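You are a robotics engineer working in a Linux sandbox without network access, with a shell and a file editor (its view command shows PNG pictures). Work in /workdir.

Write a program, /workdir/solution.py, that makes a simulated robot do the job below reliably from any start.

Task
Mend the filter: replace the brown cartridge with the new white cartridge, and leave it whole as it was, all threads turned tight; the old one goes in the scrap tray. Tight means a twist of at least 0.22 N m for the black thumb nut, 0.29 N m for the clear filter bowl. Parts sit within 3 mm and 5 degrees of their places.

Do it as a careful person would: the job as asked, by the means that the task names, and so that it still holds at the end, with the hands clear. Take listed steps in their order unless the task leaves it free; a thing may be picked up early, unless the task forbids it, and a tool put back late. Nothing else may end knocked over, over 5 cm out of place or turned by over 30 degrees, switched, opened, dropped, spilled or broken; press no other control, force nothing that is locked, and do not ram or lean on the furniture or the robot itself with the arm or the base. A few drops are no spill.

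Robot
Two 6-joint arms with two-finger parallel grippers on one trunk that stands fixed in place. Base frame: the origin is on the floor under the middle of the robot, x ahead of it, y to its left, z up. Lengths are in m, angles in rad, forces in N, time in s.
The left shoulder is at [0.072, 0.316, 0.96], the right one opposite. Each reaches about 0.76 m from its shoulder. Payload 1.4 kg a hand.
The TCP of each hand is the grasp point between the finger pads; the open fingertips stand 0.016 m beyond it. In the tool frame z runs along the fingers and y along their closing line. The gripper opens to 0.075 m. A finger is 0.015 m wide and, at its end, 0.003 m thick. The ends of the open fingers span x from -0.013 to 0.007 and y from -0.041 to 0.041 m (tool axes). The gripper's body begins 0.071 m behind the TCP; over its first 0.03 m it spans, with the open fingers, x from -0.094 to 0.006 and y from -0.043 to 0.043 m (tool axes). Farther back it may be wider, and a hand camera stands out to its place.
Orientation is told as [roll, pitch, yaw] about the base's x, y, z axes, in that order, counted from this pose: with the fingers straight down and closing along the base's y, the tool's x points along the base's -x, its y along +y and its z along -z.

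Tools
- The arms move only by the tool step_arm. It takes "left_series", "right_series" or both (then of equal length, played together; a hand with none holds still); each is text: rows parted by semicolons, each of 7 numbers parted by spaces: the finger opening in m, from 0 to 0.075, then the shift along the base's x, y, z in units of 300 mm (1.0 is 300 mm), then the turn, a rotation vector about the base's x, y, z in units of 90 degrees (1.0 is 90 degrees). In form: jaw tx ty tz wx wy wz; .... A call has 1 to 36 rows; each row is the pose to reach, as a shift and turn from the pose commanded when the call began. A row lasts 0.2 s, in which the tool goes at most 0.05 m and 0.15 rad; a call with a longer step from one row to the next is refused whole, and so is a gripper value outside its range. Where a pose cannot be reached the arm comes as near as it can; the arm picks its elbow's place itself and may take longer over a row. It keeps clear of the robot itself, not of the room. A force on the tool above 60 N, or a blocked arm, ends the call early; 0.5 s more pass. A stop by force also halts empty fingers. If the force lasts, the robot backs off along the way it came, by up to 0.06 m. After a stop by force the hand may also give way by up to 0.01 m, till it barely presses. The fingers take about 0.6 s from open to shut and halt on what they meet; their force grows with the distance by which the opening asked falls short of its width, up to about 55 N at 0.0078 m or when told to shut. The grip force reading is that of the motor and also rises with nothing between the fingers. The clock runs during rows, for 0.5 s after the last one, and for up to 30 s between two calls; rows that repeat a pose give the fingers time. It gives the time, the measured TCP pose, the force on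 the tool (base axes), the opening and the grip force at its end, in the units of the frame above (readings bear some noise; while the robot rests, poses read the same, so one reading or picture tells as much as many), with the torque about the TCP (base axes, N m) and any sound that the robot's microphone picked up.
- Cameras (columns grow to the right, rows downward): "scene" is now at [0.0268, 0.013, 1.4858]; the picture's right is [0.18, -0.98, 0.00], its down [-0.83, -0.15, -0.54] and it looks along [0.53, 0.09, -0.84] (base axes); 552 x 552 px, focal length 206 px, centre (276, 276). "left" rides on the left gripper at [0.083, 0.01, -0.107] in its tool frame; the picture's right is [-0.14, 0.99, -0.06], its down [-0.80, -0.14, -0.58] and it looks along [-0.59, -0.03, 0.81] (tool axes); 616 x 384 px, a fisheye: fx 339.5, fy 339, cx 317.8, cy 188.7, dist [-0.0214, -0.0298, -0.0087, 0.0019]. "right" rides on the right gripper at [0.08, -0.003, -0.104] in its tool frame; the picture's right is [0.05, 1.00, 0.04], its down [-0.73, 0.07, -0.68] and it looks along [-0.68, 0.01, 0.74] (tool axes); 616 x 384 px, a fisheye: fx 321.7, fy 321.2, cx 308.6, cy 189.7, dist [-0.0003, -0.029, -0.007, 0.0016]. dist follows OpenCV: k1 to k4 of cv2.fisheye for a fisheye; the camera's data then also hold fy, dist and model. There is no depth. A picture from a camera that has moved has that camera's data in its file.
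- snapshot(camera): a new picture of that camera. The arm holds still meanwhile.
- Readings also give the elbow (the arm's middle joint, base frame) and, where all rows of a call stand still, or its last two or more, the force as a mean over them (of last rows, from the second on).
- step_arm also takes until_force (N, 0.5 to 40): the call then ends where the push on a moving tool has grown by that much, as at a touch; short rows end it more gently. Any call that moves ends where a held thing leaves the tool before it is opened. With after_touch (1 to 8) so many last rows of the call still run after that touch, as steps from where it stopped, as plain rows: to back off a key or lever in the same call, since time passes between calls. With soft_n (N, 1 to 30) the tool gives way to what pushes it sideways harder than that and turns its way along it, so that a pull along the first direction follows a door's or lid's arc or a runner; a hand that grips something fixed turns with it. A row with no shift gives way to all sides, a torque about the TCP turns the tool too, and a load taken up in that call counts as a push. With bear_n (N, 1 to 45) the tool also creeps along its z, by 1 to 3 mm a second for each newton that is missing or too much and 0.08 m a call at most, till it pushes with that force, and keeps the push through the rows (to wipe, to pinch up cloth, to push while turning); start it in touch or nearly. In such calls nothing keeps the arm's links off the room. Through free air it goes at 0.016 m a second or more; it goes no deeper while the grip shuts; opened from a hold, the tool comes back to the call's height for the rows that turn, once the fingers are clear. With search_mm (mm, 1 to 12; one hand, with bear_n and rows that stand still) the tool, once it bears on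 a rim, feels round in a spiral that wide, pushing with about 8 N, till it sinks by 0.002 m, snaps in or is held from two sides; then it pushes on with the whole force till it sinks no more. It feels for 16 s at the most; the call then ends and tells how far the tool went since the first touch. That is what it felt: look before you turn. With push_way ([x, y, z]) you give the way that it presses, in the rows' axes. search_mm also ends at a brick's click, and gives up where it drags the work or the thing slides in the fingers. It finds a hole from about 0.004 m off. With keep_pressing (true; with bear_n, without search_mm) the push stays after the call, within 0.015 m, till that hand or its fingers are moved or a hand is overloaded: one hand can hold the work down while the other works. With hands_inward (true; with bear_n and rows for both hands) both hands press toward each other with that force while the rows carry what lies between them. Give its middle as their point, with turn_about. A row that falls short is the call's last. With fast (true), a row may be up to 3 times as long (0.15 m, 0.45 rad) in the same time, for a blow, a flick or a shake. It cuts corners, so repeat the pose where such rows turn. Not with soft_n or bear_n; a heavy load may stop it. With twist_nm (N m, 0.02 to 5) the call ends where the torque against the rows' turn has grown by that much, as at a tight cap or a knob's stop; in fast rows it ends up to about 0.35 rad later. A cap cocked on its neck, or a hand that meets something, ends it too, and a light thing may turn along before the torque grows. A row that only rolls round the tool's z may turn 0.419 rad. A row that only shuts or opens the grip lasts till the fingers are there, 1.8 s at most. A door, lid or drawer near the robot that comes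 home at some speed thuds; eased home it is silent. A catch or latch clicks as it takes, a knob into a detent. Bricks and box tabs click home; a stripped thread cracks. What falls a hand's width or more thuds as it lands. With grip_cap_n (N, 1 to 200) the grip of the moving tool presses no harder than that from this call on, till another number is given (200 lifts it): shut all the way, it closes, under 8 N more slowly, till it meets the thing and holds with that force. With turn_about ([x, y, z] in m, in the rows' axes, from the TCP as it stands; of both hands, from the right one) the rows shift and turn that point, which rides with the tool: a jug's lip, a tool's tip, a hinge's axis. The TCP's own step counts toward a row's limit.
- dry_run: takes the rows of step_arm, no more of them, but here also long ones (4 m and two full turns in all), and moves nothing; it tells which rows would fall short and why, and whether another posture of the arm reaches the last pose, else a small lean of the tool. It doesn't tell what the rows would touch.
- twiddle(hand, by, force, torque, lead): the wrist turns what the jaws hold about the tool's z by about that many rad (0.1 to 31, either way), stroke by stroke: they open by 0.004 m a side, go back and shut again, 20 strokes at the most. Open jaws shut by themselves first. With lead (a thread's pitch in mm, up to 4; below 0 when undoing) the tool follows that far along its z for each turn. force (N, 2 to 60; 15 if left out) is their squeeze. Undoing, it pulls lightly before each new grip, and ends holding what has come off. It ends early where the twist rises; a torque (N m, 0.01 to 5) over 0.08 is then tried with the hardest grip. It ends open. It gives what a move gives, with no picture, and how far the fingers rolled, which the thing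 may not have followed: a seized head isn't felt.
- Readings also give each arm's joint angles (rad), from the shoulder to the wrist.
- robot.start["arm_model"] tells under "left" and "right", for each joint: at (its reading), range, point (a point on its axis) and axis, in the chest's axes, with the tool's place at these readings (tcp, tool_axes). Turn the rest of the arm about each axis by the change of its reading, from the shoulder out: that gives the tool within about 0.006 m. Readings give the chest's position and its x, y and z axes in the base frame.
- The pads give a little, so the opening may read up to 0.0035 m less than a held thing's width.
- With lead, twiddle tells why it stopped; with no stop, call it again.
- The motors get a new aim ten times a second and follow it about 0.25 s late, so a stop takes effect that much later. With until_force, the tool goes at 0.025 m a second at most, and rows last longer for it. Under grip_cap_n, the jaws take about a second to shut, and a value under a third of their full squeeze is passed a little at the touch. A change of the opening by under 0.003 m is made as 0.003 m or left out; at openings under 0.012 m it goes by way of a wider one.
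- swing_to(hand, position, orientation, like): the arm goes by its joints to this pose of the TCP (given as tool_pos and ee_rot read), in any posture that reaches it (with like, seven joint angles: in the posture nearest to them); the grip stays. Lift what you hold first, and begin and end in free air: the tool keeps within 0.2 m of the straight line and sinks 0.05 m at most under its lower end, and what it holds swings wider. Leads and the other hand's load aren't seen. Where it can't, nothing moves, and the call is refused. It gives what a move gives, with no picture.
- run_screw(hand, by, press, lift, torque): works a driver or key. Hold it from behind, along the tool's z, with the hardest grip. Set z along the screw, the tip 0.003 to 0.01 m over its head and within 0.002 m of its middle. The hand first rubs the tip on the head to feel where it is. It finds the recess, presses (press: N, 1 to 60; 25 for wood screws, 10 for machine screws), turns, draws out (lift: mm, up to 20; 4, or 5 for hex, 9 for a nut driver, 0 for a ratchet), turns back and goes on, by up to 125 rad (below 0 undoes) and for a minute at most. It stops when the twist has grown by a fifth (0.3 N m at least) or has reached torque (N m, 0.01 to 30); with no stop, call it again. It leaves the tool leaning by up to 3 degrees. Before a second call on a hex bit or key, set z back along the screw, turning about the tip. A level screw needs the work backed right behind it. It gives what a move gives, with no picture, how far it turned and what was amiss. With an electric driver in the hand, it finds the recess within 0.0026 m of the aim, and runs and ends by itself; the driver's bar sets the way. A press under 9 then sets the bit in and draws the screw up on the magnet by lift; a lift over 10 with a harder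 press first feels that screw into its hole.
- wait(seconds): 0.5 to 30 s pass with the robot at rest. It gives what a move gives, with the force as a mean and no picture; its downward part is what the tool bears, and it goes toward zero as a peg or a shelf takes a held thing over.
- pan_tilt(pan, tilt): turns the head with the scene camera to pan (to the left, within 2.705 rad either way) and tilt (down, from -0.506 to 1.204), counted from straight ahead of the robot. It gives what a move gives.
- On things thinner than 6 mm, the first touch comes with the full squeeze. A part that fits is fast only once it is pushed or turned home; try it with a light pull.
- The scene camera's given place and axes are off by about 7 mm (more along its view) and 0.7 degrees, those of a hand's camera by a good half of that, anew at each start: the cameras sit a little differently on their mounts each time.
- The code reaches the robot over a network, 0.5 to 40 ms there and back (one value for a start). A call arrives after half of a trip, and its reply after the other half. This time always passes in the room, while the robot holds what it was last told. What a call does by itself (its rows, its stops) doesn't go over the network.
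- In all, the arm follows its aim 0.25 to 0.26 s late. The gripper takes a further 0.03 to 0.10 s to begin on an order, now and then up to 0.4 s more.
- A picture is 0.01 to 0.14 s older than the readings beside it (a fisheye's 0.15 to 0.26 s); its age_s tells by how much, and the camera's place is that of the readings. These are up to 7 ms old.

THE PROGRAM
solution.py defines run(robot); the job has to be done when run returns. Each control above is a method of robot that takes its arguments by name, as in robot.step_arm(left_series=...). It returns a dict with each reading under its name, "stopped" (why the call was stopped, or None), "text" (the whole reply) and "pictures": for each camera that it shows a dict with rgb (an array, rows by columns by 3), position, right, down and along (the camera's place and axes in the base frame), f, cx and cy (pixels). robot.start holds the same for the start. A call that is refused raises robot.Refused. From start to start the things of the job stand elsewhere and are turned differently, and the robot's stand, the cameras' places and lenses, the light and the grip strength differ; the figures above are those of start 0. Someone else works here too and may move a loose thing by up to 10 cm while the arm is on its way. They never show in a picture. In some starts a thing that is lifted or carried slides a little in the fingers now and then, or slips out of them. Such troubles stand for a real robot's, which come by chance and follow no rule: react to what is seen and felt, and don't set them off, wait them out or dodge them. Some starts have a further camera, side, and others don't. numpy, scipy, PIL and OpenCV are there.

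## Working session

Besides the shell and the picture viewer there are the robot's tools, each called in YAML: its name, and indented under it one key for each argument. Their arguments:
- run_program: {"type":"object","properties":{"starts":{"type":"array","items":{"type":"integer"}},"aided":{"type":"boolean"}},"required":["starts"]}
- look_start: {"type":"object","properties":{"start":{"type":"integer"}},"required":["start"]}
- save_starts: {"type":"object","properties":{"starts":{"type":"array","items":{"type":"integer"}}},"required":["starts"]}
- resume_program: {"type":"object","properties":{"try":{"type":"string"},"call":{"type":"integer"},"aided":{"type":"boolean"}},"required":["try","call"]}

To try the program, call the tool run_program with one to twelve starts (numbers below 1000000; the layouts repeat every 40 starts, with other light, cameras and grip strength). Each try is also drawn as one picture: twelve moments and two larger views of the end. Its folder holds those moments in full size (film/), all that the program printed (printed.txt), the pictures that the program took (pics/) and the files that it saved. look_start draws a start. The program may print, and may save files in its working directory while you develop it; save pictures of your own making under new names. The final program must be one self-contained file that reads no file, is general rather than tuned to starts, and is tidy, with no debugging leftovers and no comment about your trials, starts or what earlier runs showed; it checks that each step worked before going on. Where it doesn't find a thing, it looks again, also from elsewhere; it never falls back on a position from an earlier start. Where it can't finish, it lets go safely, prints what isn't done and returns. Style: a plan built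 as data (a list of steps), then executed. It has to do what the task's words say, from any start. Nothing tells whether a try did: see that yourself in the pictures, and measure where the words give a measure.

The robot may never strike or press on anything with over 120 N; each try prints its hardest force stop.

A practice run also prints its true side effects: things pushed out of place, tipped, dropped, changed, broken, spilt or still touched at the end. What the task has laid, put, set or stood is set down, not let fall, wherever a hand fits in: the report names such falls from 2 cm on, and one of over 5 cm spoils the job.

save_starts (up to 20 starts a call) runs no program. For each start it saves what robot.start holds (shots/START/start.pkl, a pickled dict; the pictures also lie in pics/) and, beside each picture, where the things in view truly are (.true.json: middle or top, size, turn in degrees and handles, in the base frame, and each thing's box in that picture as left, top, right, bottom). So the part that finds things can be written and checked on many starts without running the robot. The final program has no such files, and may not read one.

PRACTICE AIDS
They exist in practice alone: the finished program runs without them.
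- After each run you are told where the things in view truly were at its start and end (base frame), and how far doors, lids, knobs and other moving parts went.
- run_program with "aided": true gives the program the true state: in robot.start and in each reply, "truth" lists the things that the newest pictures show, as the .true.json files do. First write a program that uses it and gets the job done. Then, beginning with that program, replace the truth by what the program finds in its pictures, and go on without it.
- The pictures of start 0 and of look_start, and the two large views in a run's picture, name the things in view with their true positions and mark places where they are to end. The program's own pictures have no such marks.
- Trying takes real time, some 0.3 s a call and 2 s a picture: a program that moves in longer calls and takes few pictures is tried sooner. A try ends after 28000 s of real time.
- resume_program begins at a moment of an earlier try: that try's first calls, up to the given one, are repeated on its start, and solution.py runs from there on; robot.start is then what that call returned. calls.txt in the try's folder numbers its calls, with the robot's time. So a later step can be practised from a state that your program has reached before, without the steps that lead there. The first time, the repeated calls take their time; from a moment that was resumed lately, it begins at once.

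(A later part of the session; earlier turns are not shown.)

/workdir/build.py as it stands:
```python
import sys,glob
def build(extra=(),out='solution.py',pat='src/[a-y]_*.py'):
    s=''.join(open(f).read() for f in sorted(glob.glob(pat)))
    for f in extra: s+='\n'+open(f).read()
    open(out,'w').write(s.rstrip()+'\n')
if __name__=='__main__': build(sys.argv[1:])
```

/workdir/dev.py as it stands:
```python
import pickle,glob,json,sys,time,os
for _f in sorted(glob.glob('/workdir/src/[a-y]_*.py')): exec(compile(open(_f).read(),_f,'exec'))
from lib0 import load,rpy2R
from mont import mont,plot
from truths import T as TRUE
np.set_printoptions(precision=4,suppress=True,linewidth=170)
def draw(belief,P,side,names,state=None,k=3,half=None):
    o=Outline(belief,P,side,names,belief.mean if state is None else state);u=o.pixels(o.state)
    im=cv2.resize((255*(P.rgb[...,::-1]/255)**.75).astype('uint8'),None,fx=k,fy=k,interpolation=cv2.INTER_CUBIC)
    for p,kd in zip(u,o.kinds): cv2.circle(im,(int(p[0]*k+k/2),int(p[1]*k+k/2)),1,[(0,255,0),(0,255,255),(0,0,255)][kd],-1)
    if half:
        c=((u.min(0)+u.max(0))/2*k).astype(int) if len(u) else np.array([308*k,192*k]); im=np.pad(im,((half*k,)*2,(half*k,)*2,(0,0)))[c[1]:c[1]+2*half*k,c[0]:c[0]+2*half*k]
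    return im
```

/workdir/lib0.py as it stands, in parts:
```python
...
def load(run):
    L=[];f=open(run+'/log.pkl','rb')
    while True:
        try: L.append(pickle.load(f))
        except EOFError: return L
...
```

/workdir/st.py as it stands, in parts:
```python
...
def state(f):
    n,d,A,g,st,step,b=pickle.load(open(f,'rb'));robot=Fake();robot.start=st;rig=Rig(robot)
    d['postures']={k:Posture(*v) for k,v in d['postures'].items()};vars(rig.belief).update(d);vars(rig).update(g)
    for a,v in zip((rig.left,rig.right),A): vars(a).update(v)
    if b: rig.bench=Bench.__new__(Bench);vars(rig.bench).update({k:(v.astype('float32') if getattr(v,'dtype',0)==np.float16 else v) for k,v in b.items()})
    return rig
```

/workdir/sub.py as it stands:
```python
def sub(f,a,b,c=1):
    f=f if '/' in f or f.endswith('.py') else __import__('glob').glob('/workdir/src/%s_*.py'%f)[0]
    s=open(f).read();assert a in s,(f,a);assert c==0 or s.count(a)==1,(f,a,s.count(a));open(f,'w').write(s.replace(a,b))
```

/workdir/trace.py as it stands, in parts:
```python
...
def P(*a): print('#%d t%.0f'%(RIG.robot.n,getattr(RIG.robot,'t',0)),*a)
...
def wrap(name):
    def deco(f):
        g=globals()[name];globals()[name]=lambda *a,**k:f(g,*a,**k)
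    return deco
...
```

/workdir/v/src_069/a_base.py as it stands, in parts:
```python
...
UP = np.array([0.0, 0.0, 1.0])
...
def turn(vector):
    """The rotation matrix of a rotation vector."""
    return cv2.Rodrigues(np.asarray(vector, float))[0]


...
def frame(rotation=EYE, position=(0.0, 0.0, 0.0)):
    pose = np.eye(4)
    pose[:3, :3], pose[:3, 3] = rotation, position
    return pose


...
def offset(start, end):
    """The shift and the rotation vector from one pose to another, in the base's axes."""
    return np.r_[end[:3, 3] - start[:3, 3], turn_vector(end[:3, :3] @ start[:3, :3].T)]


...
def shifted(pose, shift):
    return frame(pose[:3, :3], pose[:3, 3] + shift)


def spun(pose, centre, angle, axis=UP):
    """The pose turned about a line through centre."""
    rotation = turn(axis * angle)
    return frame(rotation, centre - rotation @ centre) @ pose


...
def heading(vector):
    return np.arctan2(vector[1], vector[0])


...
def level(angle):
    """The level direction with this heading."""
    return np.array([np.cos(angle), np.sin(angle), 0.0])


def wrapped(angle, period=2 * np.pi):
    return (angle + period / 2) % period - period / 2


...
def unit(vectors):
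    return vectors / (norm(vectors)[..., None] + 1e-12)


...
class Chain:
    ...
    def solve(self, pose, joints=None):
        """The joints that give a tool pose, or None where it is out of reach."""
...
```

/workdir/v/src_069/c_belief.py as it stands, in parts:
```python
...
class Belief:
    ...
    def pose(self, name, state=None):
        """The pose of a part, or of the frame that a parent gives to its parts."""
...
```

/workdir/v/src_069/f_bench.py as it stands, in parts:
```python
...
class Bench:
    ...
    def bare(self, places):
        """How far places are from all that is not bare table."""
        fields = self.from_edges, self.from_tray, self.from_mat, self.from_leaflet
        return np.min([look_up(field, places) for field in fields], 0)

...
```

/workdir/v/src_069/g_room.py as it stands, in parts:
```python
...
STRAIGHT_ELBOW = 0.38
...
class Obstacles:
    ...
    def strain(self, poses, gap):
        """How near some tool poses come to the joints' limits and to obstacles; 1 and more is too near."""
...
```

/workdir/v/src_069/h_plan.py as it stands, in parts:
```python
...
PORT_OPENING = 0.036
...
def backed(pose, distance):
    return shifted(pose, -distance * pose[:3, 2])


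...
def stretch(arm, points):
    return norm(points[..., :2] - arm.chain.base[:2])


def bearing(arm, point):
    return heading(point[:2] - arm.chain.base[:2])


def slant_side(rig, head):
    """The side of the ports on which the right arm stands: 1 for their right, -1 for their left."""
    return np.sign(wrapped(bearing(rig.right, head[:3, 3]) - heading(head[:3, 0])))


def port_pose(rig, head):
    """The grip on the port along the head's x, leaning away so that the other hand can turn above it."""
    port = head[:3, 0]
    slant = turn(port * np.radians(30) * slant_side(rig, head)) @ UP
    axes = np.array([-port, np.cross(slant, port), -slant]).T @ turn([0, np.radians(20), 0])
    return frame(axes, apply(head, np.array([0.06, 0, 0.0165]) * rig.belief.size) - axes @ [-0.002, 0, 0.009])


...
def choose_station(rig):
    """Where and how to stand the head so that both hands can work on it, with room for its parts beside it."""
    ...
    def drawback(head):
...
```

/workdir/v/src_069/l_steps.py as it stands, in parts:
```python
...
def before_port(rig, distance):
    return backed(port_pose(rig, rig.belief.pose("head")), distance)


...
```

```bash
cd /workdir && sed -n 1,190p src/l_steps.py
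```

```text
# --------------------------------------------------------------------------
# The steps of the job
# --------------------------------------------------------------------------

def survey(rig):
    belief = rig.belief
    for arm in (rig.left, rig.right):
        rig.play(arm, np.linspace(arm.joints, PARKED, 15)[1:])
    picture = take_overview(rig)
    rig.bench = Bench(picture, belief.table)
    caps = cap_places(picture, belief.table + 0.067, rig.bench.from_mat < 0.1)
    if not caps:
        raise Trouble("the white cartridge is not to be seen")
    belief.put("new", "table", [*caps[0], MAT_TOP, 0, 0, 0], ROUGHLY)
    belief.put("head", "table", [*rig.bench.filter_places[0], 0, 0, 0, 0], ROUGHLY)
    belief.put("old", "head", [0, 0, SEATS["old"], 0, 0, 0], NUDGED / 6)
    for name in THREADS:
        belief.put(name, "head", [0, 0, SEATS[name] + 0.0005, 0, 0, 0], RAISED / 2)


def look_closer(rig):
    study(rig, rig.left)
    locate_tray(rig, rig.left)


def stands_at(belief, goal, shift, angle):
    way = offset(belief.pose("head"), goal)
    return belief.parents["head"] == "table" and norm(way[:2]) < shift and norm(way[3:]) < angle


def move_filter(rig, goal):
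    if not stands_at(rig.belief, goal, 0.005, 0.05):
        shift_part(rig, rig.left, "head", goal)
    if not stands_at(rig.belief, goal, 0.012, 0.1):
        raise Trouble("the filter has come down beside its place")


def bring_filter(rig):
    arm = rig.left
    if rig.station is None or rig.bench.bare(rig.station[:3, 3]) < 0.03:
        rig.station = choose_station(rig)
        if arm.part:
            lay_down(rig, arm)
    recover(rig, arm, "head")
    if not arm.part:
        rig.belief.name_ports(heading(rig.station[:3, 0]))
    move_filter(rig, rig.station)
    study(rig, arm)


def return_filter(rig):
    recover(rig, rig.left, "head")
    move_filter(rig, rig.belief.home if rig.belief.has_home else rig.station)


def before_port(rig, distance):
    return backed(port_pose(rig, rig.belief.pose("head")), distance)


def grip_port(rig):
    belief, arm = rig.belief, rig.right
    arm.jaw = PORT_OPENING
    rig.reach(arm, before_port(rig, 0.03), 0.003, 0.015)
    check(rig, arm, "head")
    rig.reach(arm, before_port(rig, 0.025), 0.0015)
    for outward in (0.0, 0.003, 0.006):  # a fingertip may catch the port's hexagon
        rig.glide(arm, shifted(before_port(rig, 0.0), outward * belief.pose("head")[:3, 0]), 0.006, rest=3)
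        rig.set_jaw(arm, 0.0)
        rig.relax(arm)
        if not holds_port(rig):
            rig.set_jaw(arm, PORT_OPENING)
        belief.loosen("head", NUDGED)
        check(rig, arm, "head")
        if holds_port(rig):
            return
    rig.lost.add("head")
    raise Trouble("the port is not between the fingers")


def hold_head(rig):
    belief, arm = rig.belief, rig.right
    if holds_port(rig):
        way = offset(arm.pose, before_port(rig, 0.0))
        if norm(way[:3]) < 0.008 and norm(way[3:]) < 0.17:
            return
        let_go_of_head(rig)
    if belief.parents["nut"] == "head" and not stands_at(belief, rig.station, 0.03, 0.3):
        clear_hands(rig)
        bring_filter(rig)
    if not rig.left.part:
        park(rig, rig.left)
    if arm.pictures < 4 or "head" in rig.lost:
        study(rig, arm)
    travel(rig, arm, before_port(rig, 0.08))
    check(rig, arm, "head")
    if norm(offset(arm.pose, before_port(rig, 0.08))[:3]) > 0.025:
        raise Trouble("the filter has moved")
    grip_port(rig)


def clear_hands(rig):
    let_go_of_head(rig)
    for arm in (rig.left, rig.right):
        if arm.part:
            lay_down(rig, arm)
        park(rig, arm)


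def take_off(rig, name):
    belief, arm = rig.belief, rig.left
    recover(rig, arm, "head")
    retrieve(rig, name)
    if belief.parents[name] == "head":
        hold_head(rig)
        unscrew(rig, name)
    spot = choose_parking(rig, arm, name)
    if arm.part or norm(belief.point(name) - spot) > 0.025:
        shift_part(rig, arm, name, frame(EYE, spot))


def in_tray(rig):
    return rig.belief.parents["old"] == "table" and look_up(rig.bench.from_tray, rig.belief.middle("old")) < -0.015


def scrap_cartridge(rig):
    belief, arm = rig.belief, rig.left
    recover(rig, arm, "head")
    if not arm.part:
        locate_tray(rig, arm)
        if "old" in rig.lost:
            find(rig, arm, "old")
    if not in_tray(rig):
        recover(rig, arm, "old")
        goal = frame(EYE, [*rig.bench.tray, belief.table + TRAY_FLOOR])
        take(rig, arm, "old", goal)
        set_down(rig, arm, "old", goal, bring_over(rig, arm, "old", goal))
        locate_tray(rig, arm)
    if not in_tray(rig):
        raise Trouble("the brown cartridge is not in the scrap tray")


def feel_down_rod(rig, arm, height, yaw):
    """Let the white cartridge down to a height, trying a little to each side where it sticks."""
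    belief = rig.belief
    for count in range(9):
        aside = 0.001 * np.sqrt(3 * count) * level(2.4 * count)
        if count:
            over = on_head(belief, height_over_head(belief, "new") + 0.006)
            rig.glide(arm, carrying(arm, "new", shifted(over, aside), yaw), 0.005)
        rig.glide(arm, carrying(arm, "new", shifted(on_head(belief, height), aside), yaw), 0.005, rest=2)
        if height_over_head(belief, "new") < height + 0.004:
            return
    raise Trouble("the white cartridge sticks on the rod")


def fitting_arm(rig):
    """An arm that reaches the white cartridge and the head; the other one passes the cartridge on if need be."""
    belief = rig.belief
    arm = min(rig.left, rig.right, key=lambda each: (not each.part, stretch(each, belief.point("new"))))
    park(rig, rig.other(arm))
    recover(rig, arm, "new")
    if stretch(arm, belief.point("head")) > FAR:
        if arm.part or stretch(rig.other(arm), belief.point("new")) > FAR:
            shift_part(rig, arm, "new", frame(EYE, choose_parking(rig, arm, "new")))
        park(rig, arm)
        arm = rig.other(arm)
    return arm


def fit_cartridge(rig):
    belief, arm = rig.belief, fitting_arm(rig)
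    recover(rig, arm, "head")
    if belief.parents["new"] != "head":
        goal = on_head(belief, SEATS["new"])
        take_for_fitting(rig, arm, "new", goal)
        yaw = bring_over(rig, arm, "new", goal, 0.005)
        lowered = arm_spheres(arm, arm.stretch_to(carrying(arm, "new", goal, yaw)), OPEN)
        face(rig, rig.other(arm), belief.point("head", 0.1), ROD_VIEW, lowered)
        check_grip(rig, arm, "new")
        check(rig, rig.other(arm), "head")
        centre_over_head(rig, arm, "new", ROD_TIP + 0.008, yaw, 0.0018)
        for height in (ROD_TIP - 0.009, ROD_TIP - 0.022, SEATS["new"] + 0.006):
            feel_down_rod(rig, arm, height, yaw)
        lower(rig, arm, "new", on_head(belief, SEATS["new"]), yaw)
        belief.put("new", "head", [0, 0, SEATS["new"], 0, 0, 0], NUDGED / 3)
        belief.loosen("head", NUDGED / 3)
        release(rig, arm, GRIPS["new"].opening)
    check_from_both_sides(rig, arm, "head", "new")
```

View /workdir/runs/069_start172/film.png

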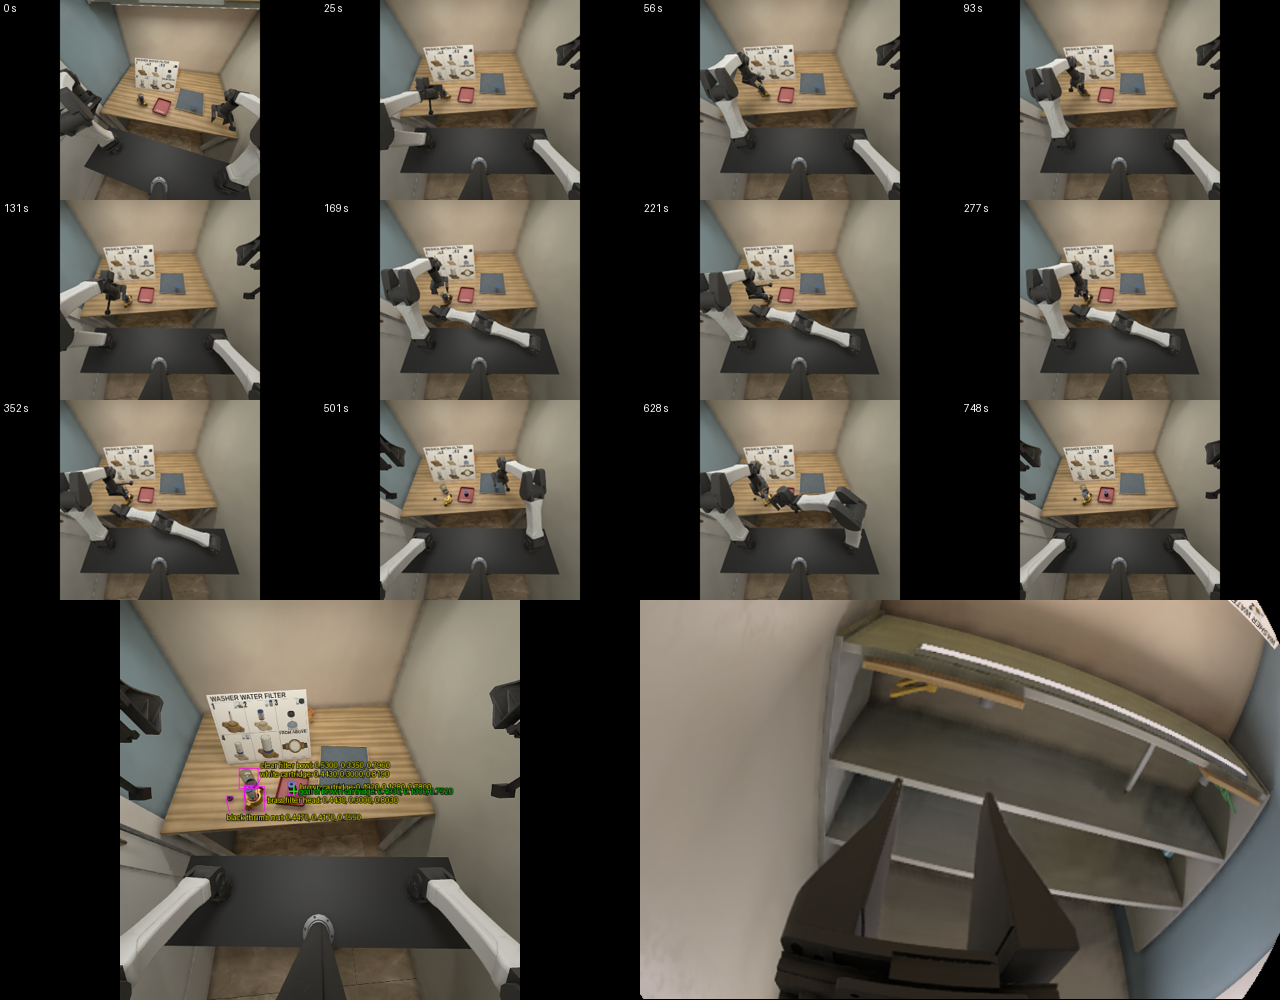

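```bash
cd /workdir && grep -l choose_station *.py | head; cat st.py; ls runs/*/s9.pkl | wc -l; ls -d runs/*start{12,92,132,52} 2>/dev/null; sed -n '/^class Chain/,$p' src/a_base.py | head -70
```

```text
solution.py
t18.py
t19.py
t6.py
trace.py
from dev import *
import dev
class Fake:
    class Refused(Exception): pass
def state(f):
    n,d,A,g,st,step,b=pickle.load(open(f,'rb'));robot=Fake();robot.start=st;rig=Rig(robot)
    d['postures']={k:Posture(*v) for k,v in d['postures'].items()};vars(rig.belief).update(d);vars(rig).update(g)
    for a,v in zip((rig.left,rig.right),A): vars(a).update(v)
    if b: rig.bench=Bench.__new__(Bench);vars(rig.bench).update({k:(v.astype('float32') if getattr(v,'dtype',0)==np.float16 else v) for k,v in b.items()})
    return rig
126
runs/009_start12
runs/021_start12
runs/031_start12
runs/041_start92
runs/049_start132
class Chain:
    """The kinematics of one arm."""

    def __init__(self, start, side):
        model, chest = start["arm_model"][side], np.array(start["chest position"])
        self.at = np.array(model["at"])[JOINTS]
        self.low, self.high = np.array(model["range"])[JOINTS].T
        self.points = np.array(model["point"])[JOINTS] + chest
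        self.axes = unit(np.array(model["axis"])[JOINTS])
        self.tool = frame(turn(turn_vector(np.array(model["tool_axes"]).T)), model["tcp"] + chest)
        self.base = self.points[0]

    def links(self, joints):
        """The tool pose, and a point on and the direction of each joint's axis."""
        rotation, shift = EYE, np.zeros(3)
        points, axes = np.empty((6, 3)), np.empty((6, 3))
        for i in range(6):
            points[i], axes[i] = rotation @ self.points[i] + shift, rotation @ self.axes[i]
            rotation = rotation @ turn(self.axes[i] * (joints[i] - self.at[i]))
            shift = points[i] - rotation @ self.points[i]
        return frame(rotation, shift) @ self.tool, points, axes

    def forward(self, joints):
        return self.links(joints)[0]

    def jacobian(self, joints):
        pose, points, axes = self.links(joints)
        return np.vstack([np.cross(axes, pose[:3, 3] - points).T, axes.T])

    def solve(self, pose, joints=None):
        """The joints that give a tool pose, or None where it is out of reach."""
        if joints is None:
            joints = np.array([heading(pose[:3, 3] - self.base) * self.axes[0, 2], 0.7, 1.6, 0.7, 1.57, 0.0])
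        scale = np.repeat([1.0, 0.3], 3)
        for _ in range(25):
            now = self.forward(joints)
            error = scale * offset(now, pose)
            if norm(error) < 1e-5:
                return joints
            slope = scale[:, None] * self.jacobian(joints)
            step = np.linalg.solve(slope.T @ slope + 1e-5 * np.eye(6), slope.T @ error)
            joints = np.clip(joints + step * min(1, 0.5 / np.abs(step).max()), self.low, self.high)
        return None

    def weight_torques(self, joints):
        """Roughly what the arm's own weight puts on each joint."""
        pose, points, axes = self.links(joints)
        lever = np.cross(axes, UP)
        masses = [(1.0, points[2], 2), (1.2, points[3], 3), (0.9, apply(pose, [-0.044, 0, -0.12]), 5)]
        return sum(9.8 * mass * ((at - points) * lever).sum(1) * (np.arange(6) < borne_by)
                   for mass, at, borne_by in masses)


class Picture:
    """A camera's picture with its lens model."""

    def __init__(self, data):
        self.rgb = np.asarray(data["rgb"], np.float32)
        axes = np.array([data["right"], data["down"], data["along"]]).T
        self.pose = frame(turn(turn_vector(axes)), data["position"])
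        self.focal = np.array([data["f"], data.get("fy", data["f"])])
        self.centre = np.array([data["cx"], data["cy"]]) - 0.5
        self.dist = data["dist"] if data.get("model") == "fisheye" else None
        self.covered = np.zeros(self.rgb.shape[:2], np.uint8)  # where the robot is in the way
        self.tone = cv2.GaussianBlur(np.log(self.rgb + 25), (0, 0), 0.7)

    def _stretch(self, angle):
        return 1 + sum(k * angle ** (2 * i + 2) for i, k in enumerate(self.dist))

    def pixels(self, points):
```

```bash
cd /workdir && cat > t50.py <<'EOF'
from st import *
import glob
np.set_printoptions(precision=2,suppress=True,linewidth=150)
rows=[]
def tipneed(arm,pose):
    tip=pose[:3,3]
    for angle in np.arange(0,0.6,0.015):
        j=arm.solve(spun(pose,tip,angle,unit(np.cross(tip-arm.chain.base,UP))))
        if j is not None and j[3]<arm.chain.high[3]-0.04: return angle,j
    return 9,np.zeros(6)
for f in sorted(glob.glob('runs/0[4-6]*/s9.pkl')):
    try: rig=state(f)
    except Exception as e: continue
    b=rig.belief;h=b.pose('head');arm=rig.right
    a,j=tipneed(arm,port_pose(rig,h));a0,j0=tipneed(arm,port_pose(rig,rig.station))
    w=offset(rig.station,h)
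    rows.append((j[2],f[5:-7],round(float(stretch(arm,h[:3,3])),3),a,j,round(j0[2],2),'moved',np.round(w[:2]*1000),round(w[5],2),'lag',round(float(wrapped(heading(h[:3,0])-bearing(arm,h[:3,3]))),2)))
rows.sort(key=lambda r:r[0])
for r in rows[:22]: print(*r[1:])
print(len(rows),arm.chain.low,arm.chain.high,arm.chain.base)
m=np.array([[*r[7],r[8]] for r in rows]);print(m.mean(0),m.std(0),np.abs(m).max(0))
h=frame(turn(UP*np.radians(157)),[0.443,0.3,b.table]);print(port_pose(rig,h)[:3,3],tipneed(arm,port_pose(rig,h)),stretch(arm,h[:3,3]))
EOF
OMP_NUM_THREADS=1 python t50.py; tail -30 runs/069_start172/calls.txt | head -12
```

```text
063_start154 0.669 0.0 [ 1.17  1.51  0.39  0.7   1.88 -1.58] 0.62 moved [ 6. 14.] 0.04 lag 1.84
063_start159 0.705 0.015 [1.02 1.5  0.42 0.55 1.36 1.82] 0.56 moved [2. 7.] 0.0 lag -2.05
063_start152 0.663 0.0 [ 1.19  1.48  0.49  0.6   1.89 -1.56] 0.64 moved [-0. 12.] 0.03 lag 1.82
067_start166 0.658 0.0 [ 1.17  1.42  0.59  0.57  1.92 -1.58] 0.68 moved [3. 6.] 0.01 lag 1.81
043_start119 0.695 0.0 [1.04 1.4  0.62 0.46 1.36 1.81] 0.76 moved [-12.  13.] 0.03 lag -2.05
042_start112 0.662 0.0 [ 1.16  1.39  0.65  0.51  1.87 -1.59] 0.64 moved [9. 3.] 0.04 lag 1.85
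043_start114 0.666 0.0 [ 1.17  1.37  0.67  0.54  1.86 -1.63] 0.61 moved [ 5. 12.] 0.09 lag 1.89
041_start84 0.655 0.0 [ 1.2   1.36  0.69  0.57  1.94 -1.52] 0.79 moved [ 2. 13.] 0.04 lag 1.83
046_start49 0.656 0.0 [ 1.17  1.36  0.69  0.51  1.91 -1.58] 0.68 moved [2. 5.] 0.03 lag 1.83
041_start92 0.693 0.0 [ 1.2   1.34  0.7   0.51  1.77 -1.79] 0.73 moved [ 5. -1.] -0.0 lag 2.05
046_start75 0.691 0.0 [ 1.19  1.36  0.72  0.42  1.75 -1.78] 0.64 moved [-0. -3.] 0.01 lag 2.06
043_start115 0.69 0.0 [ 1.19  1.34  0.76  0.39  1.73 -1.8 ] 0.65 moved [-0. -3.] 0.02 lag 2.08
046_start59 0.649 0.0 [ 1.15  1.32  0.77  0.52  1.95 -1.66] 0.71 moved [-4.  5.] 0.04 lag 1.83
041_start97 0.693 0.0 [ 1.24  1.31  0.78  0.47  1.75 -1.73] 0.69 moved [-1. -1.] 0.03 lag 2.08
042_start104 0.689 0.0 [ 1.13  1.32  0.79  0.49  1.72 -1.84] 0.82 moved [3. 5.] 0.03 lag 2.07
042_start108 0.69 0.0 [ 1.15  1.34  0.79  0.43  1.72 -1.89] 0.67 moved [ 5. -7.] 0.02 lag 2.08
046_start115 0.691 0.0 [ 1.18  1.32  0.79  0.37  1.72 -1.82] 0.65 moved [ 3. -5.] 0.04 lag 2.1
047_start115 0.687 0.0 [ 1.18  1.32  0.8   0.37  1.74 -1.8 ] 0.65 moved [  5. -10.] 0.01 lag 2.08
047_start120 0.692 0.0 [ 1.24  1.3   0.8   0.45  1.75 -1.8 ] 0.74 moved [-0.  2.] 0.04 lag 2.09
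067_start164 0.65 0.0 [ 1.2   1.31  0.81  0.5   1.93 -1.55] 0.76 moved [-0.  8.] 0.06 lag 1.85
046_start119 0.69 0.0 [1.03 1.3  0.81 0.36 1.38 1.84] 0.8 moved [-8.  6.] -0.02 lag -2.08
043_start64 0.657 0.0 [ 1.16  1.3   0.83  0.52  1.84 -1.65] 0.62 moved [-4.  7.] 0.1 lag 1.89
70 [-2.58 -1.54  0.03 -1.54  0.03 -2.06] [3.02 2.06 3.05 1.54 3.11 2.06] [ 0.06 -0.3   0.92]
[1.27 1.23 0.02] [4.7  8.64 0.03] [15.  23.   0.1]
[0.39 0.32 0.77] (np.float64(0.39), array([ 1.26,  1.63,  0.37,  0.22,  1.98, -1.46])) 0.7118209044415597
331 703.9 s snapshot
332 705.4 s step_arm
333 706.8 s step_arm
334 708.5 s wait
335 709.6 s step_arm
336 710.5 s step_arm
337 712.5 s step_arm
338 714.2 s step_arm
339 714.2 s snapshot
340 716.5 s step_arm
341 716.5 s snapshot
342 718.0 s step_arm
```

```bash
cd /workdir && ls runs/069_start172/pics | grep -v json | tr '\n' ' ' | cut -c1-1500
```

```text
000_left.png 000_right.png 000_scene.png 006_scene.png 008_left.png 011_left.png 013_left.png 016_left.png 018_left.png 021_left.png 023_left.png 033_left.png 037_left.png 040_left.png 050_left.png 057_left.png 061_left.png 068_left.png 071_left.png 080_left.png 083_left.png 085_left.png 088_left.png 092_right.png 094_right.png 096_right.png 099_right.png 101_right.png 110_right.png 113_left.png 115_left.png 119_left.png 126_left.png 133_left.png 143_left.png 145_left.png 151_left.png 153_left.png 156_left.png 158_left.png 164_left.png 171_left.png 177_left.png 183_left.png 189_left.png 196_left.png 198_left.png 204_left.png 208_right.png 214_left.png 216_left.png 218_left.png 222_left.png 224_left.png 231_left.png 233_left.png 236_right.png 238_right.png 241_right.png 243_right.png 248_right.png 250_right.png 257_right.png 261_left.png 268_right.png 270_right.png 274_left.png 277_left.png 286_left.png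 293_left.png 297_left.png 302_left.png 305_left.png 306_right.png 308_left.png 309_right.png 318_left.png 319_right.png 322_right.png 324_right.png 334_right.png 340_right.png 345_right.png 355_right.png 360_right.png 371_right.png 376_right.png 384_right.png 386_right.png 398_right.png 402_right.png 
```

```bash
cd /workdir && P=runs/069_start172/pics; python mont.py v/a.png 4 0.62 $P/{071_left,080_left,088_left,099_right,110_right,113_left,133_left,156_left,189_left,208_right,214_left,322_right}.png; python - <<'EOF'
import json,numpy as np
for n in ('099_right','101_right','110_right','208_right','322_right','324_right','115_left','133_left','158_left','189_left'):
    d=json.load(open(f'/workdir/runs/069_start172/pics/{n}.json'));print(n,np.round(d['position'],3),np.round(d['right'],2),np.round(d['along'],2))
EOF
```

```text
099_right [0.355 0.198 0.956] [-0.08 -0.88 -0.47] [-0.14  0.48 -0.87]
101_right [0.377 0.22  0.924] [-0.07 -0.88 -0.48] [-0.14  0.48 -0.86]
110_right [0.388 0.223 0.895] [-0.06 -0.83 -0.55] [-0.1   0.55 -0.83]
208_right [0.367 0.197 0.93 ] [-0.07 -0.83 -0.55] [-0.09  0.56 -0.82]
322_right [0.369 0.2   0.967] [-0.05 -0.87 -0.49] [-0.14  0.49 -0.86]
324_right [0.391 0.219 0.925] [-0.05 -0.87 -0.49] [-0.15  0.49 -0.86]
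115_left [0.336 0.274 0.956] [-0.24  0.97 -0.02] [ 0.55  0.12 -0.83]
133_left [0.447 0.216 0.97 ] [-0.97 -0.24 -0.  ] [-0.12  0.5  -0.86]
158_left [0.451 0.215 0.976] [-0.97 -0.25  0.  ] [-0.13  0.5  -0.86]
189_left [0.454 0.211 0.984] [-0.97 -0.24  0.  ] [-0.13  0.5  -0.86]
```

View /workdir/v/a.png

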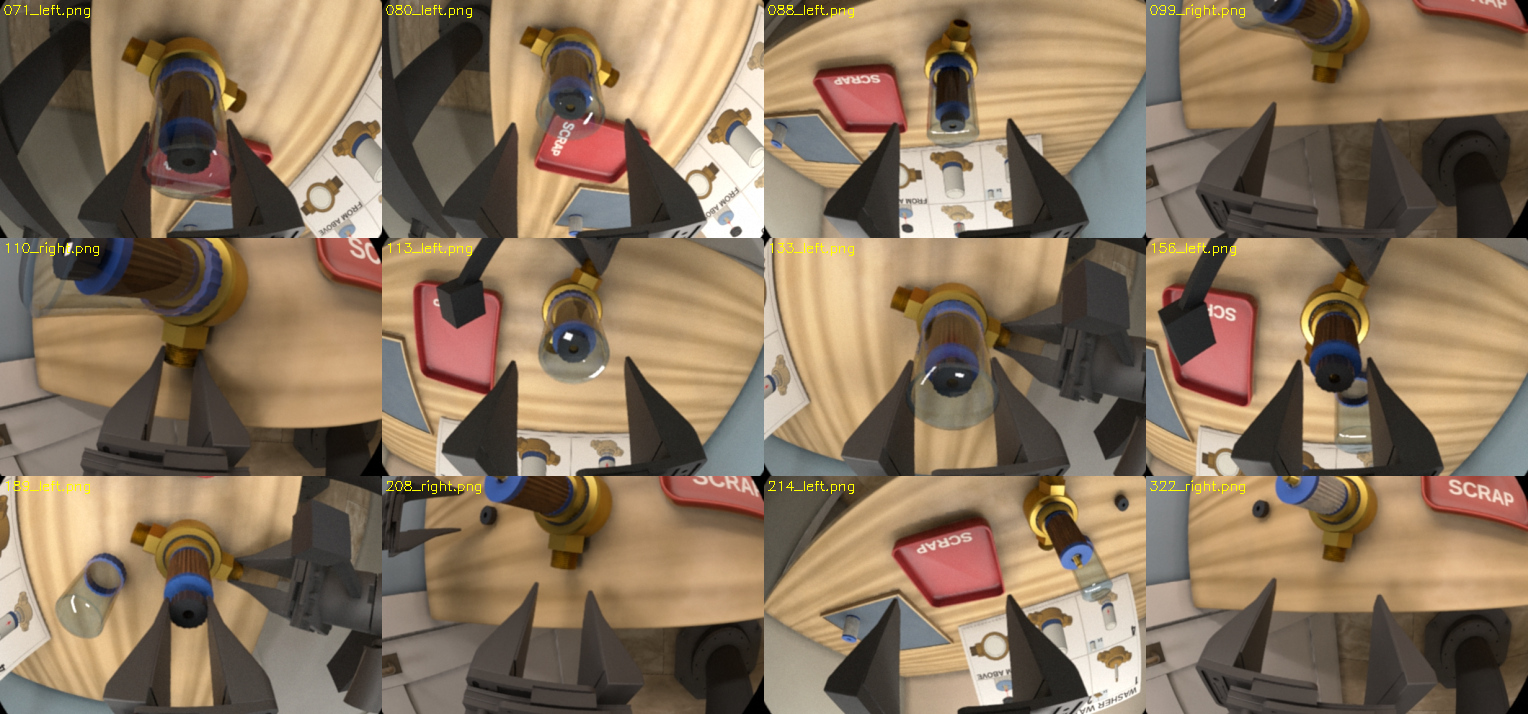

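```bash
cd /workdir && cat runs/0{40,41,42,43,46,47,48,49,50,63,67,69}_*/printed.txt runs/0{41,42,43,46,47,48,63,67}_*/out.txt 2>/dev/null | grep "^Trying" | sed 's/\[.*//; s/stopped in row [0-9]*//' | cut -c1-130 | sort | uniq -c | sort -rn | head -70; ls -d runs/0{40,41,42,43,46,47,48,49,50,63,67,69}_* | wc -l
```

```text
     19 Trying to screw the thumb nut on tight: the thumb nut has not caught its thread
     10 Trying to put the white cartridge on the rod: the white cartridge has moved
      6 Trying to screw the thumb nut on tight: the left arm has fallen short
      6 Trying to screw the thumb nut on tight:  (left hand): the held thing left the tool; the commanded pose is now the measured one
      6 Trying to put the white cartridge on the rod: the white cartridge is not where it should be
      6 Trying to put the white cartridge on the rod: the white cartridge is not to be found
      6 Trying to hold the head again: the right hand cannot reach 
      5 Trying to unscrew the thumb nut and set it aside: there is no room for standing the thumb nut up
      5 Trying to stand the filter where both hands reach it: the filter is not to be found
      5 Trying to stand the filter where both hands reach it: the filter has slid down through the fingers
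      5 Trying to screw the bowl on tight: the bowl is not where it should be
      4 Trying to unscrew the thumb nut and set it aside: the right arm finds no free way
      4 Trying to stand the filter where both hands reach it:  (left hand): the held thing left the tool; the commanded pose is now the me
      4 Trying to screw the thumb nut on tight: the thumb nut is not where it should be
      3 Trying to stand the filter where both hands reach it: injected: toppled
      3 Trying to screw the bowl on tight: the bowl is not to be found
      3 Trying to screw the bowl on tight: the bowl has not caught its thread
      3 Trying to screw the bowl on tight: the bowl has moved
      2 Trying to unscrew the thumb nut and set it aside: the thumb nut is not between the fingers
      2 Trying to unscrew the thumb nut and set it aside: something is in the left hand's way
      2 Trying to unscrew the bowl and set it aside: the bowl is not where it should be
      2 Trying to stand the filter where both hands reach it: something is in the left hand's way
      2 Trying to screw the bowl on tight: there is no room for standing the bowl up
      2 Trying to screw the bowl on tight:  (left hand): the held thing left the tool; the commanded pose is now the measured one
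      2 Trying to put the white cartridge on the rod: the white cartridge has slid down through the fingers
      2 Trying to put the white cartridge on the rod:  (left hand): the held thing left the tool; the commanded pose is now the measured o
      1 Trying to unscrew the bowl and set it aside: something is in the left hand's way
      1 Trying to stand the filter where both hands reach it: the left hand cannot reach 
      1 Trying to stand the filter where both hands reach it: the filter is not where it should be
      1 Trying to stand the filter where both hands reach it: the filter has come down beside its place
      1 Trying to stand the filter back in its place: the filter has slid down through the fingers
      1 Trying to screw the bowl on tight: the left hand cannot reach 
      1 Trying to screw the bowl on tight: something lies where the bowl is to stand
      1 Trying to put the white cartridge on the rod: the right arm has fallen short
      1 Trying to put the white cartridge on the rod: the left arm has fallen short
      1 Trying to put the white cartridge on the rod:  (right hand): the held thing left the tool; the commanded pose is now the measured 
      1 Trying to hold the filter's head: the port is not between the fingers
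122
```

```bash
cd /workdir && cat > t51.py <<'EOF'
from st import *
import glob,sys
np.set_printoptions(precision=2,suppress=True,linewidth=170)
def ez(choices,strain,what,drawback):
    d=np.array([drawback(c) for c in choices]);out=[]
    for i in np.argsort(d):
        if d[i]>2.6: break
        s=strain(choices[i]);c=np.hypot(d[i],s)
        if c<3:
            j=rig.right.solve(port_pose(rig,choices[i]));out.append((c,d[i],s,j[2],*choices[i][:2,3],wrapped(heading(choices[i][:3,0])-bearing(rig.right,choices[i][:3,3])),rig.bench.bare(choices[i][:3,3])[0] if np.ndim(rig.bench.bare(choices[i][:3,3])) else rig.bench.bare(choices[i][:3,3])))
    return np.array(sorted(out))
dev.easiest=ez
for r in sys.argv[1:]:
    rig=state(f'runs/{r}/s2.pkl');o=choose_station(rig)
    print(r,o[0],*[(o[o[:,3]>m][0] if (o[:,3]>m).any() else None) for m in (.75,.9)],flush=True)
EOF
export OMP_NUM_THREADS=1; (python t51.py 063_start154 063_start159 063_start152 067_start166 043_start119 042_start112 > v/t1.txt &  python t51.py 043_start114 041_start84 046_start49 041_start92 046_start75 041_start97 > v/t2.txt; wait); cat v/t1.txt v/t2.txt
```

```text
063_start154 [0.86 0.75 0.42 0.65 0.44 0.23 1.8  0.1 ] [0.92 0.82 0.4  0.8  0.44 0.22 1.8  0.08] [1.05 0.96 0.41 0.92 0.44 0.21 1.8  0.07]
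063_start159 [ 1.19  1.09  0.46  0.63  0.31  0.35 -2.05  0.09] [1.21 1.11 0.49 0.99 0.42 0.27 2.05 0.09] [1.21 1.11 0.49 0.99 0.42 0.27 2.05 0.09]
063_start152 [1.02 0.94 0.4  0.66 0.44 0.23 1.8  0.08] [1.15 0.88 0.73 0.77 0.43 0.23 1.8  0.08] [1.15 1.1  0.33 0.97 0.44 0.26 2.05 0.11]
067_start166 [0.78 0.76 0.18 0.7  0.45 0.22 1.8  0.09] [0.88 0.79 0.38 0.8  0.44 0.22 1.8  0.1 ] [1.   0.93 0.38 0.92 0.44 0.21 1.8  0.09]
043_start119 [ 1.15  1.07  0.41  0.81  0.31  0.34 -2.05  0.08] [ 1.15  1.07  0.41  0.81  0.31  0.34 -2.05  0.08] [1.19 1.08 0.49 1.   0.42 0.27 2.05 0.1 ]
042_start112 [1.   0.92 0.4  0.66 0.44 0.23 1.8  0.08] [ 1.1   0.82  0.73  1.65  0.34  0.21 -2.05  0.08] [ 1.1   0.82  0.73  1.65  0.34  0.21 -2.05  0.08]
043_start114 [0.84 0.73 0.42 0.66 0.44 0.23 1.8  0.1 ] [0.9  0.8  0.41 0.81 0.44 0.22 1.8  0.08] [1.05 0.96 0.41 0.92 0.44 0.21 1.8  0.07]
041_start84 [0.82 0.67 0.47 0.81 0.44 0.22 1.8  0.11] [0.82 0.67 0.47 0.81 0.44 0.22 1.8  0.11] [0.85 0.7  0.48 0.92 0.44 0.21 1.8  0.1 ]
046_start49 [0.74 0.71 0.21 0.7  0.45 0.22 1.8  0.1 ] [0.79 0.75 0.23 0.84 0.45 0.21 1.8  0.09] [0.91 0.87 0.26 0.95 0.45 0.2  1.8  0.08]
041_start92 [1.42 1.29 0.59 0.74 0.42 0.29 2.05 0.08] [1.46 1.38 0.49 0.88 0.42 0.28 2.05 0.07] [1.58 1.51 0.49 0.99 0.42 0.27 2.05 0.06]
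046_start75 [1.26 1.18 0.43 0.7  0.44 0.28 2.05 0.1 ] [1.27 1.19 0.42 0.84 0.44 0.27 2.05 0.09] [1.29 1.17 0.55 0.92 0.43 0.27 2.05 0.09]
041_start97 [1.46 1.21 0.82 0.68 0.4  0.3  2.05 0.1 ] [1.48 1.26 0.78 0.75 0.42 0.29 2.05 0.08] [1.58 1.32 0.88 0.96 0.4  0.28 2.05 0.07]
```

```bash
cd /workdir && cat > e_.py <<'EOF'
from sub import sub
sub('h', '''def port_pose(rig, head):''', '''def port_pose(rig, head, lean=LEANS[0]):''')
sub('h', '''turn(port * np.radians(30) * slant_side(rig, head))''', '''turn(port * lean * slant_side(rig, head))''')
sub('h', '''PORT_OPENING = 0.036
''', '''PORT_OPENING = 0.036
LEANS = np.radians([30, 35, 40, 45, 50])  # of the hand that holds the port; the more it leans, the farther it reaches
''')
sub('h', '''        return np.hypot(right.strain([hold, backed(hold, 0.06)], PORT_OPENING),''',
'''        crept = shifted(hold, 0.012 * level(bearing(rig.right, spot)))
        return np.hypot(right.strain([hold, crept, backed(hold, 0.06)], PORT_OPENING),''')
sub('l', '''def before_port(rig, distance):
    return backed(port_pose(rig, rig.belief.pose("head")), distance)
''', '''def before_port(rig, distance):
    for lean in LEANS:
        hold = port_pose(rig, rig.belief.pose("head"), lean)
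        joints = rig.right.solve(hold)
        if joints is not None and joints[2] > STRAIGHT_ELBOW + 0.1:
            break
    return backed(hold, distance)
''')
EOF
python e_.py; cat > far.py <<'EOF'

@wrap('choose_station')
def _(g,rig):
    s=g(rig);d=level(bearing(rig.right,s[:3,3]))
    for x in np.arange(0,.12,.002):
        if rig.right.solve(port_pose(rig,shifted(s,d*x))) is None: break
    P('INJECT station farther',x+.025);return shifted(s,d*(x+.025))
@wrap('grip_port')
def _(g,rig):
    g(rig);P('INJECT lean',np.degrees(np.arcsin(abs(rig.right.pose[2,1]))),rig.right.joints)
EOF
grep -n "def wrap" -A8 devlib.py trace.py; python build.py devlib.py trace.py far.py
```

```text
trace.py:28:def wrap(name):
trace.py-29-    def deco(f):
trace.py-30-        g=globals()[name];globals()[name]=lambda *a,**k:f(g,*a,**k)
trace.py-31-    return deco
trace.py-32-SC=[]
trace.py-33-@wrap('fit_outline')
trace.py-34-def _(g,*a,**k):
trace.py-35-    f=g(*a,**k);SC.append('%.2f/%d'%(f.score,f.count));return f
trace.py-36-@wrap('recognise')
```

run_program:
  starts: [172,154,159]
  aided: true

```text
start 172: the program ran to its end; ended at 1050 s after 415 calls; force stops 0; side effects: none; picture: runs/070_start172/film.png
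truly, at the start (base frame, m): brass filter head middle [0.486, 0.33, 0.803], turned -111.0 degrees; white cartridge middle [0.551, -0.162, 0.784], turned -98.0 degrees; black thumb nut middle [0.486, 0.33, 0.854], turned -8.0 degrees; clear filter bowl middle [0.486, 0.33, 0.827], turned -111.0 degrees; brown cartridge middle [0.486, 0.33, 0.819], turned -111.0 degrees; scrap tray top [0.493, 0.13, 0.752], turned -96.0 degrees; filter parts tray middle [0.644, -0.124, 0.755], turned -92.0 degrees; hall door middle [-0.162, 0.681, 1.013], turned to 0.0 degrees (shut 0.0, open 100.0)
truly, at the end (base frame, m): brass filter head middle [0.488, 0.332, 0.803], turned -111.0 degrees; white cartridge middle [0.488, 0.331, 0.819], turned 7.0 degrees; black thumb nut middle [0.488, 0.332, 0.854], turned -84.0 degrees; clear filter bowl middle [0.488, 0.332, 0.827], turned -23.0 degrees; brown cartridge middle [0.492, 0.127, 0.78], turned 151.0 degrees; scrap tray top [0.493, 0.13, 0.752], turned -96.0 degrees
truly, parts that move: hall door turns from 0 (shut) to 100 (open) degrees: 0 at the start, 0 to 0 on the way, 0 at the end

start 154: the program ran to its end; ended at 1112 s after 435 calls; force stops 0; side effects: none; picture: runs/070_start154/film.png
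truly, at the start (base frame, m): brass filter head middle [0.442, 0.236, 0.793], turned -70.0 degrees; white cartridge middle [0.449, -0.283, 0.773], turned -37.0 degrees; black thumb nut middle [0.442, 0.236, 0.848], turned -162.0 degrees; clear filter bowl middle [0.442, 0.236, 0.819], turned -70.0 degrees; brown cartridge middle [0.442, 0.236, 0.81], turned -70.0 degrees; scrap tray top [0.458, 0.077, 0.738], turned -93.0 degrees; scrap tray middle [0.458, 0.077, 0.747], turned -93.0 degrees; filter parts tray middle [0.579, -0.196, 0.742], turned -101.0 degrees
truly, at the end (base frame, m): brass filter head middle [0.445, 0.237, 0.793], turned -70.0 degrees; white cartridge middle [0.444, 0.238, 0.81], turned -120.0 degrees; black thumb nut middle [0.445, 0.237, 0.847], turned -62.0 degrees; clear filter bowl middle [0.445, 0.237, 0.819], turned -169.0 degrees; brown cartridge middle [0.455, 0.076, 0.768], turned -9.0 degrees; scrap tray top [0.458, 0.077, 0.738], turned -93.0 degrees

start 159: the program ran to its end; ended at 1005 s after 431 calls; force stops 0; side effects: none; picture: runs/070_start159/film.png
truly, at the start (base frame, m): brass filter head middle [0.474, 0.297, 0.798], turned -37.0 degrees; white cartridge middle [0.599, -0.196, 0.779], turned -111.0 degrees; black thumb nut middle [0.474, 0.297, 0.851], turned -34.0 degrees; clear filter bowl middle [0.474, 0.297, 0.824], turned 88.0 degrees; brown cartridge middle [0.474, 0.297, 0.814], turned -37.0 degrees; scrap tray top [0.432, 0.101, 0.746], turned -60.0 degrees; scrap tray middle [0.432, 0.101, 0.754], turned -60.0 degrees; filter leaflet middle [0.672, 0.337, 0.867], turned -76.0 degrees
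truly, at the end (base frame, m): brass filter head middle [0.477, 0.296, 0.798], turned -37.0 degrees; white cartridge middle [0.476, 0.296, 0.814], turned -19.0 degrees; black thumb nut middle [0.477, 0.296, 0.85], turned -79.0 degrees; clear filter bowl middle [0.477, 0.296, 0.823], turned 39.0 degrees; brown cartridge middle [0.432, 0.097, 0.774], turned -74.0 degrees; scrap tray top [0.432, 0.101, 0.746], turned -60.0 degrees
```

```bash
cd /workdir; for r in runs/070_*; do echo $r; grep -E "INJECT|TROUBLE|tightened|Not done" $r/out.txt | cut -c1-200; done; diff -r src v/src_069 | head -50
```

```text
runs/070_start154
#15 t28 INJECT station farther 0.047
#54 t98 INJECT lean 45.483892638422994 [ 1.1496  1.4477  0.6599  0.2195  1.8694 -1.5694]
#89 t264 TROUBLE Trouble('the bowl does not come off') unscrew<take_off || head [0.49, 0.266, 0.793] y-21 t1 | nut [0.49, 0.265, 0.848] y-113 t1 | bowl [0.491, 0.265, 0.827] y100 t1 | old [0.491, 0.26
#277 t741 INJECT lean 45.427402209043244 [ 1.1401  1.461   0.6337  0.2268  1.8593 -1.5848]
The thumb nut is tightened with 0.59 N m.
The bowl is tightened with 0.77 N m.
runs/070_start159
#15 t32 INJECT station farther 0.047
#56 t111 INJECT lean 45.86907874289428 [1.0554 1.5055 0.5375 0.1825 1.4681 1.789 ]
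#80 t202 TROUBLE Trouble('the bowl is not where it should be') check<check_grip<set_down<shift_part<take_off || head [0.348, 0.399, 0.798] y-51 t0 | nut [0.349, 0.399, 0.851] y-84 t0 | bowl [0.399, 0.
#109 t240 INJECT lean 50.041674601290374 [1.042  1.4938 0.6162 0.0492 1.4695 1.7728]
#244 t556 INJECT lean 49.89571990591992 [1.0405 1.5166 0.5614 0.0852 1.4863 1.773 ]
The thumb nut is tightened with 0.54 N m.
The bowl is tightened with 0.73 N m.
#371 t893 TROUBLE Trouble('the filter is not where it should be') check<check_from_both_sides<looks_seated<screw_on || head [0.368, 0.406, 0.8] y-59 t3 | nut [0.365, 0.407, 0.852] y-101 t3 | bowl [0.3
The bowl is tightened with 0.71 N m.
#403 t956 TROUBLE Trouble('the filter is not where it should be') check<seen_grip<straddle<take<shift_part<move_filter<return_filter || head [0.373, 0.408, 0.798] y-62 t0 | nut [0.373, 0.408, 0.85] y-
runs/070_start172
#15 t29 INJECT station farther 0.053000000000000005
#57 t101 INJECT lean 45.3091118925922 [ 1.1675  1.4042  0.6993  0.2056  1.6909 -1.7576]
#237 t578 INJECT lean 45.20240011936349 [ 1.166   1.4831  0.5386  0.2911  1.7168 -1.7404]
The thumb nut is tightened with 0.58 N m.
The bowl is tightened with 0.76 N m.
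diff -r src/h_plan.py v/src_069/h_plan.py
20d19
< LEANS = np.radians([30, 35, 40, 45, 50])  # of the hand that holds the port; the more it leans, the farther it reaches
76c75
< def port_pose(rig, head, lean=LEANS[0]):
---
> def port_pose(rig, head):
79c78
<     slant = turn(port * lean * slant_side(rig, head)) @ UP
---
>     slant = turn(port * np.radians(30) * slant_side(rig, head)) @ UP
154,155c153
<         crept = shifted(hold, 0.012 * level(bearing(rig.right, spot)))
<         return np.hypot(right.strain([hold, crept, backed(hold, 0.06)], PORT_OPENING),
---
>         return np.hypot(right.strain([hold, backed(hold, 0.06)], PORT_OPENING),
diff -r src/l_steps.py v/src_069/l_steps.py
57,62c57
<     for lean in LEANS:
<         hold = port_pose(rig, rig.belief.pose("head"), lean)
<         joints = rig.right.solve(hold)
<         if joints is not None and joints[2] > STRAIGHT_ELBOW + 0.1:
<             break
<     return backed(hold, distance)
---
>     return backed(port_pose(rig, rig.belief.pose("head")), distance)
```

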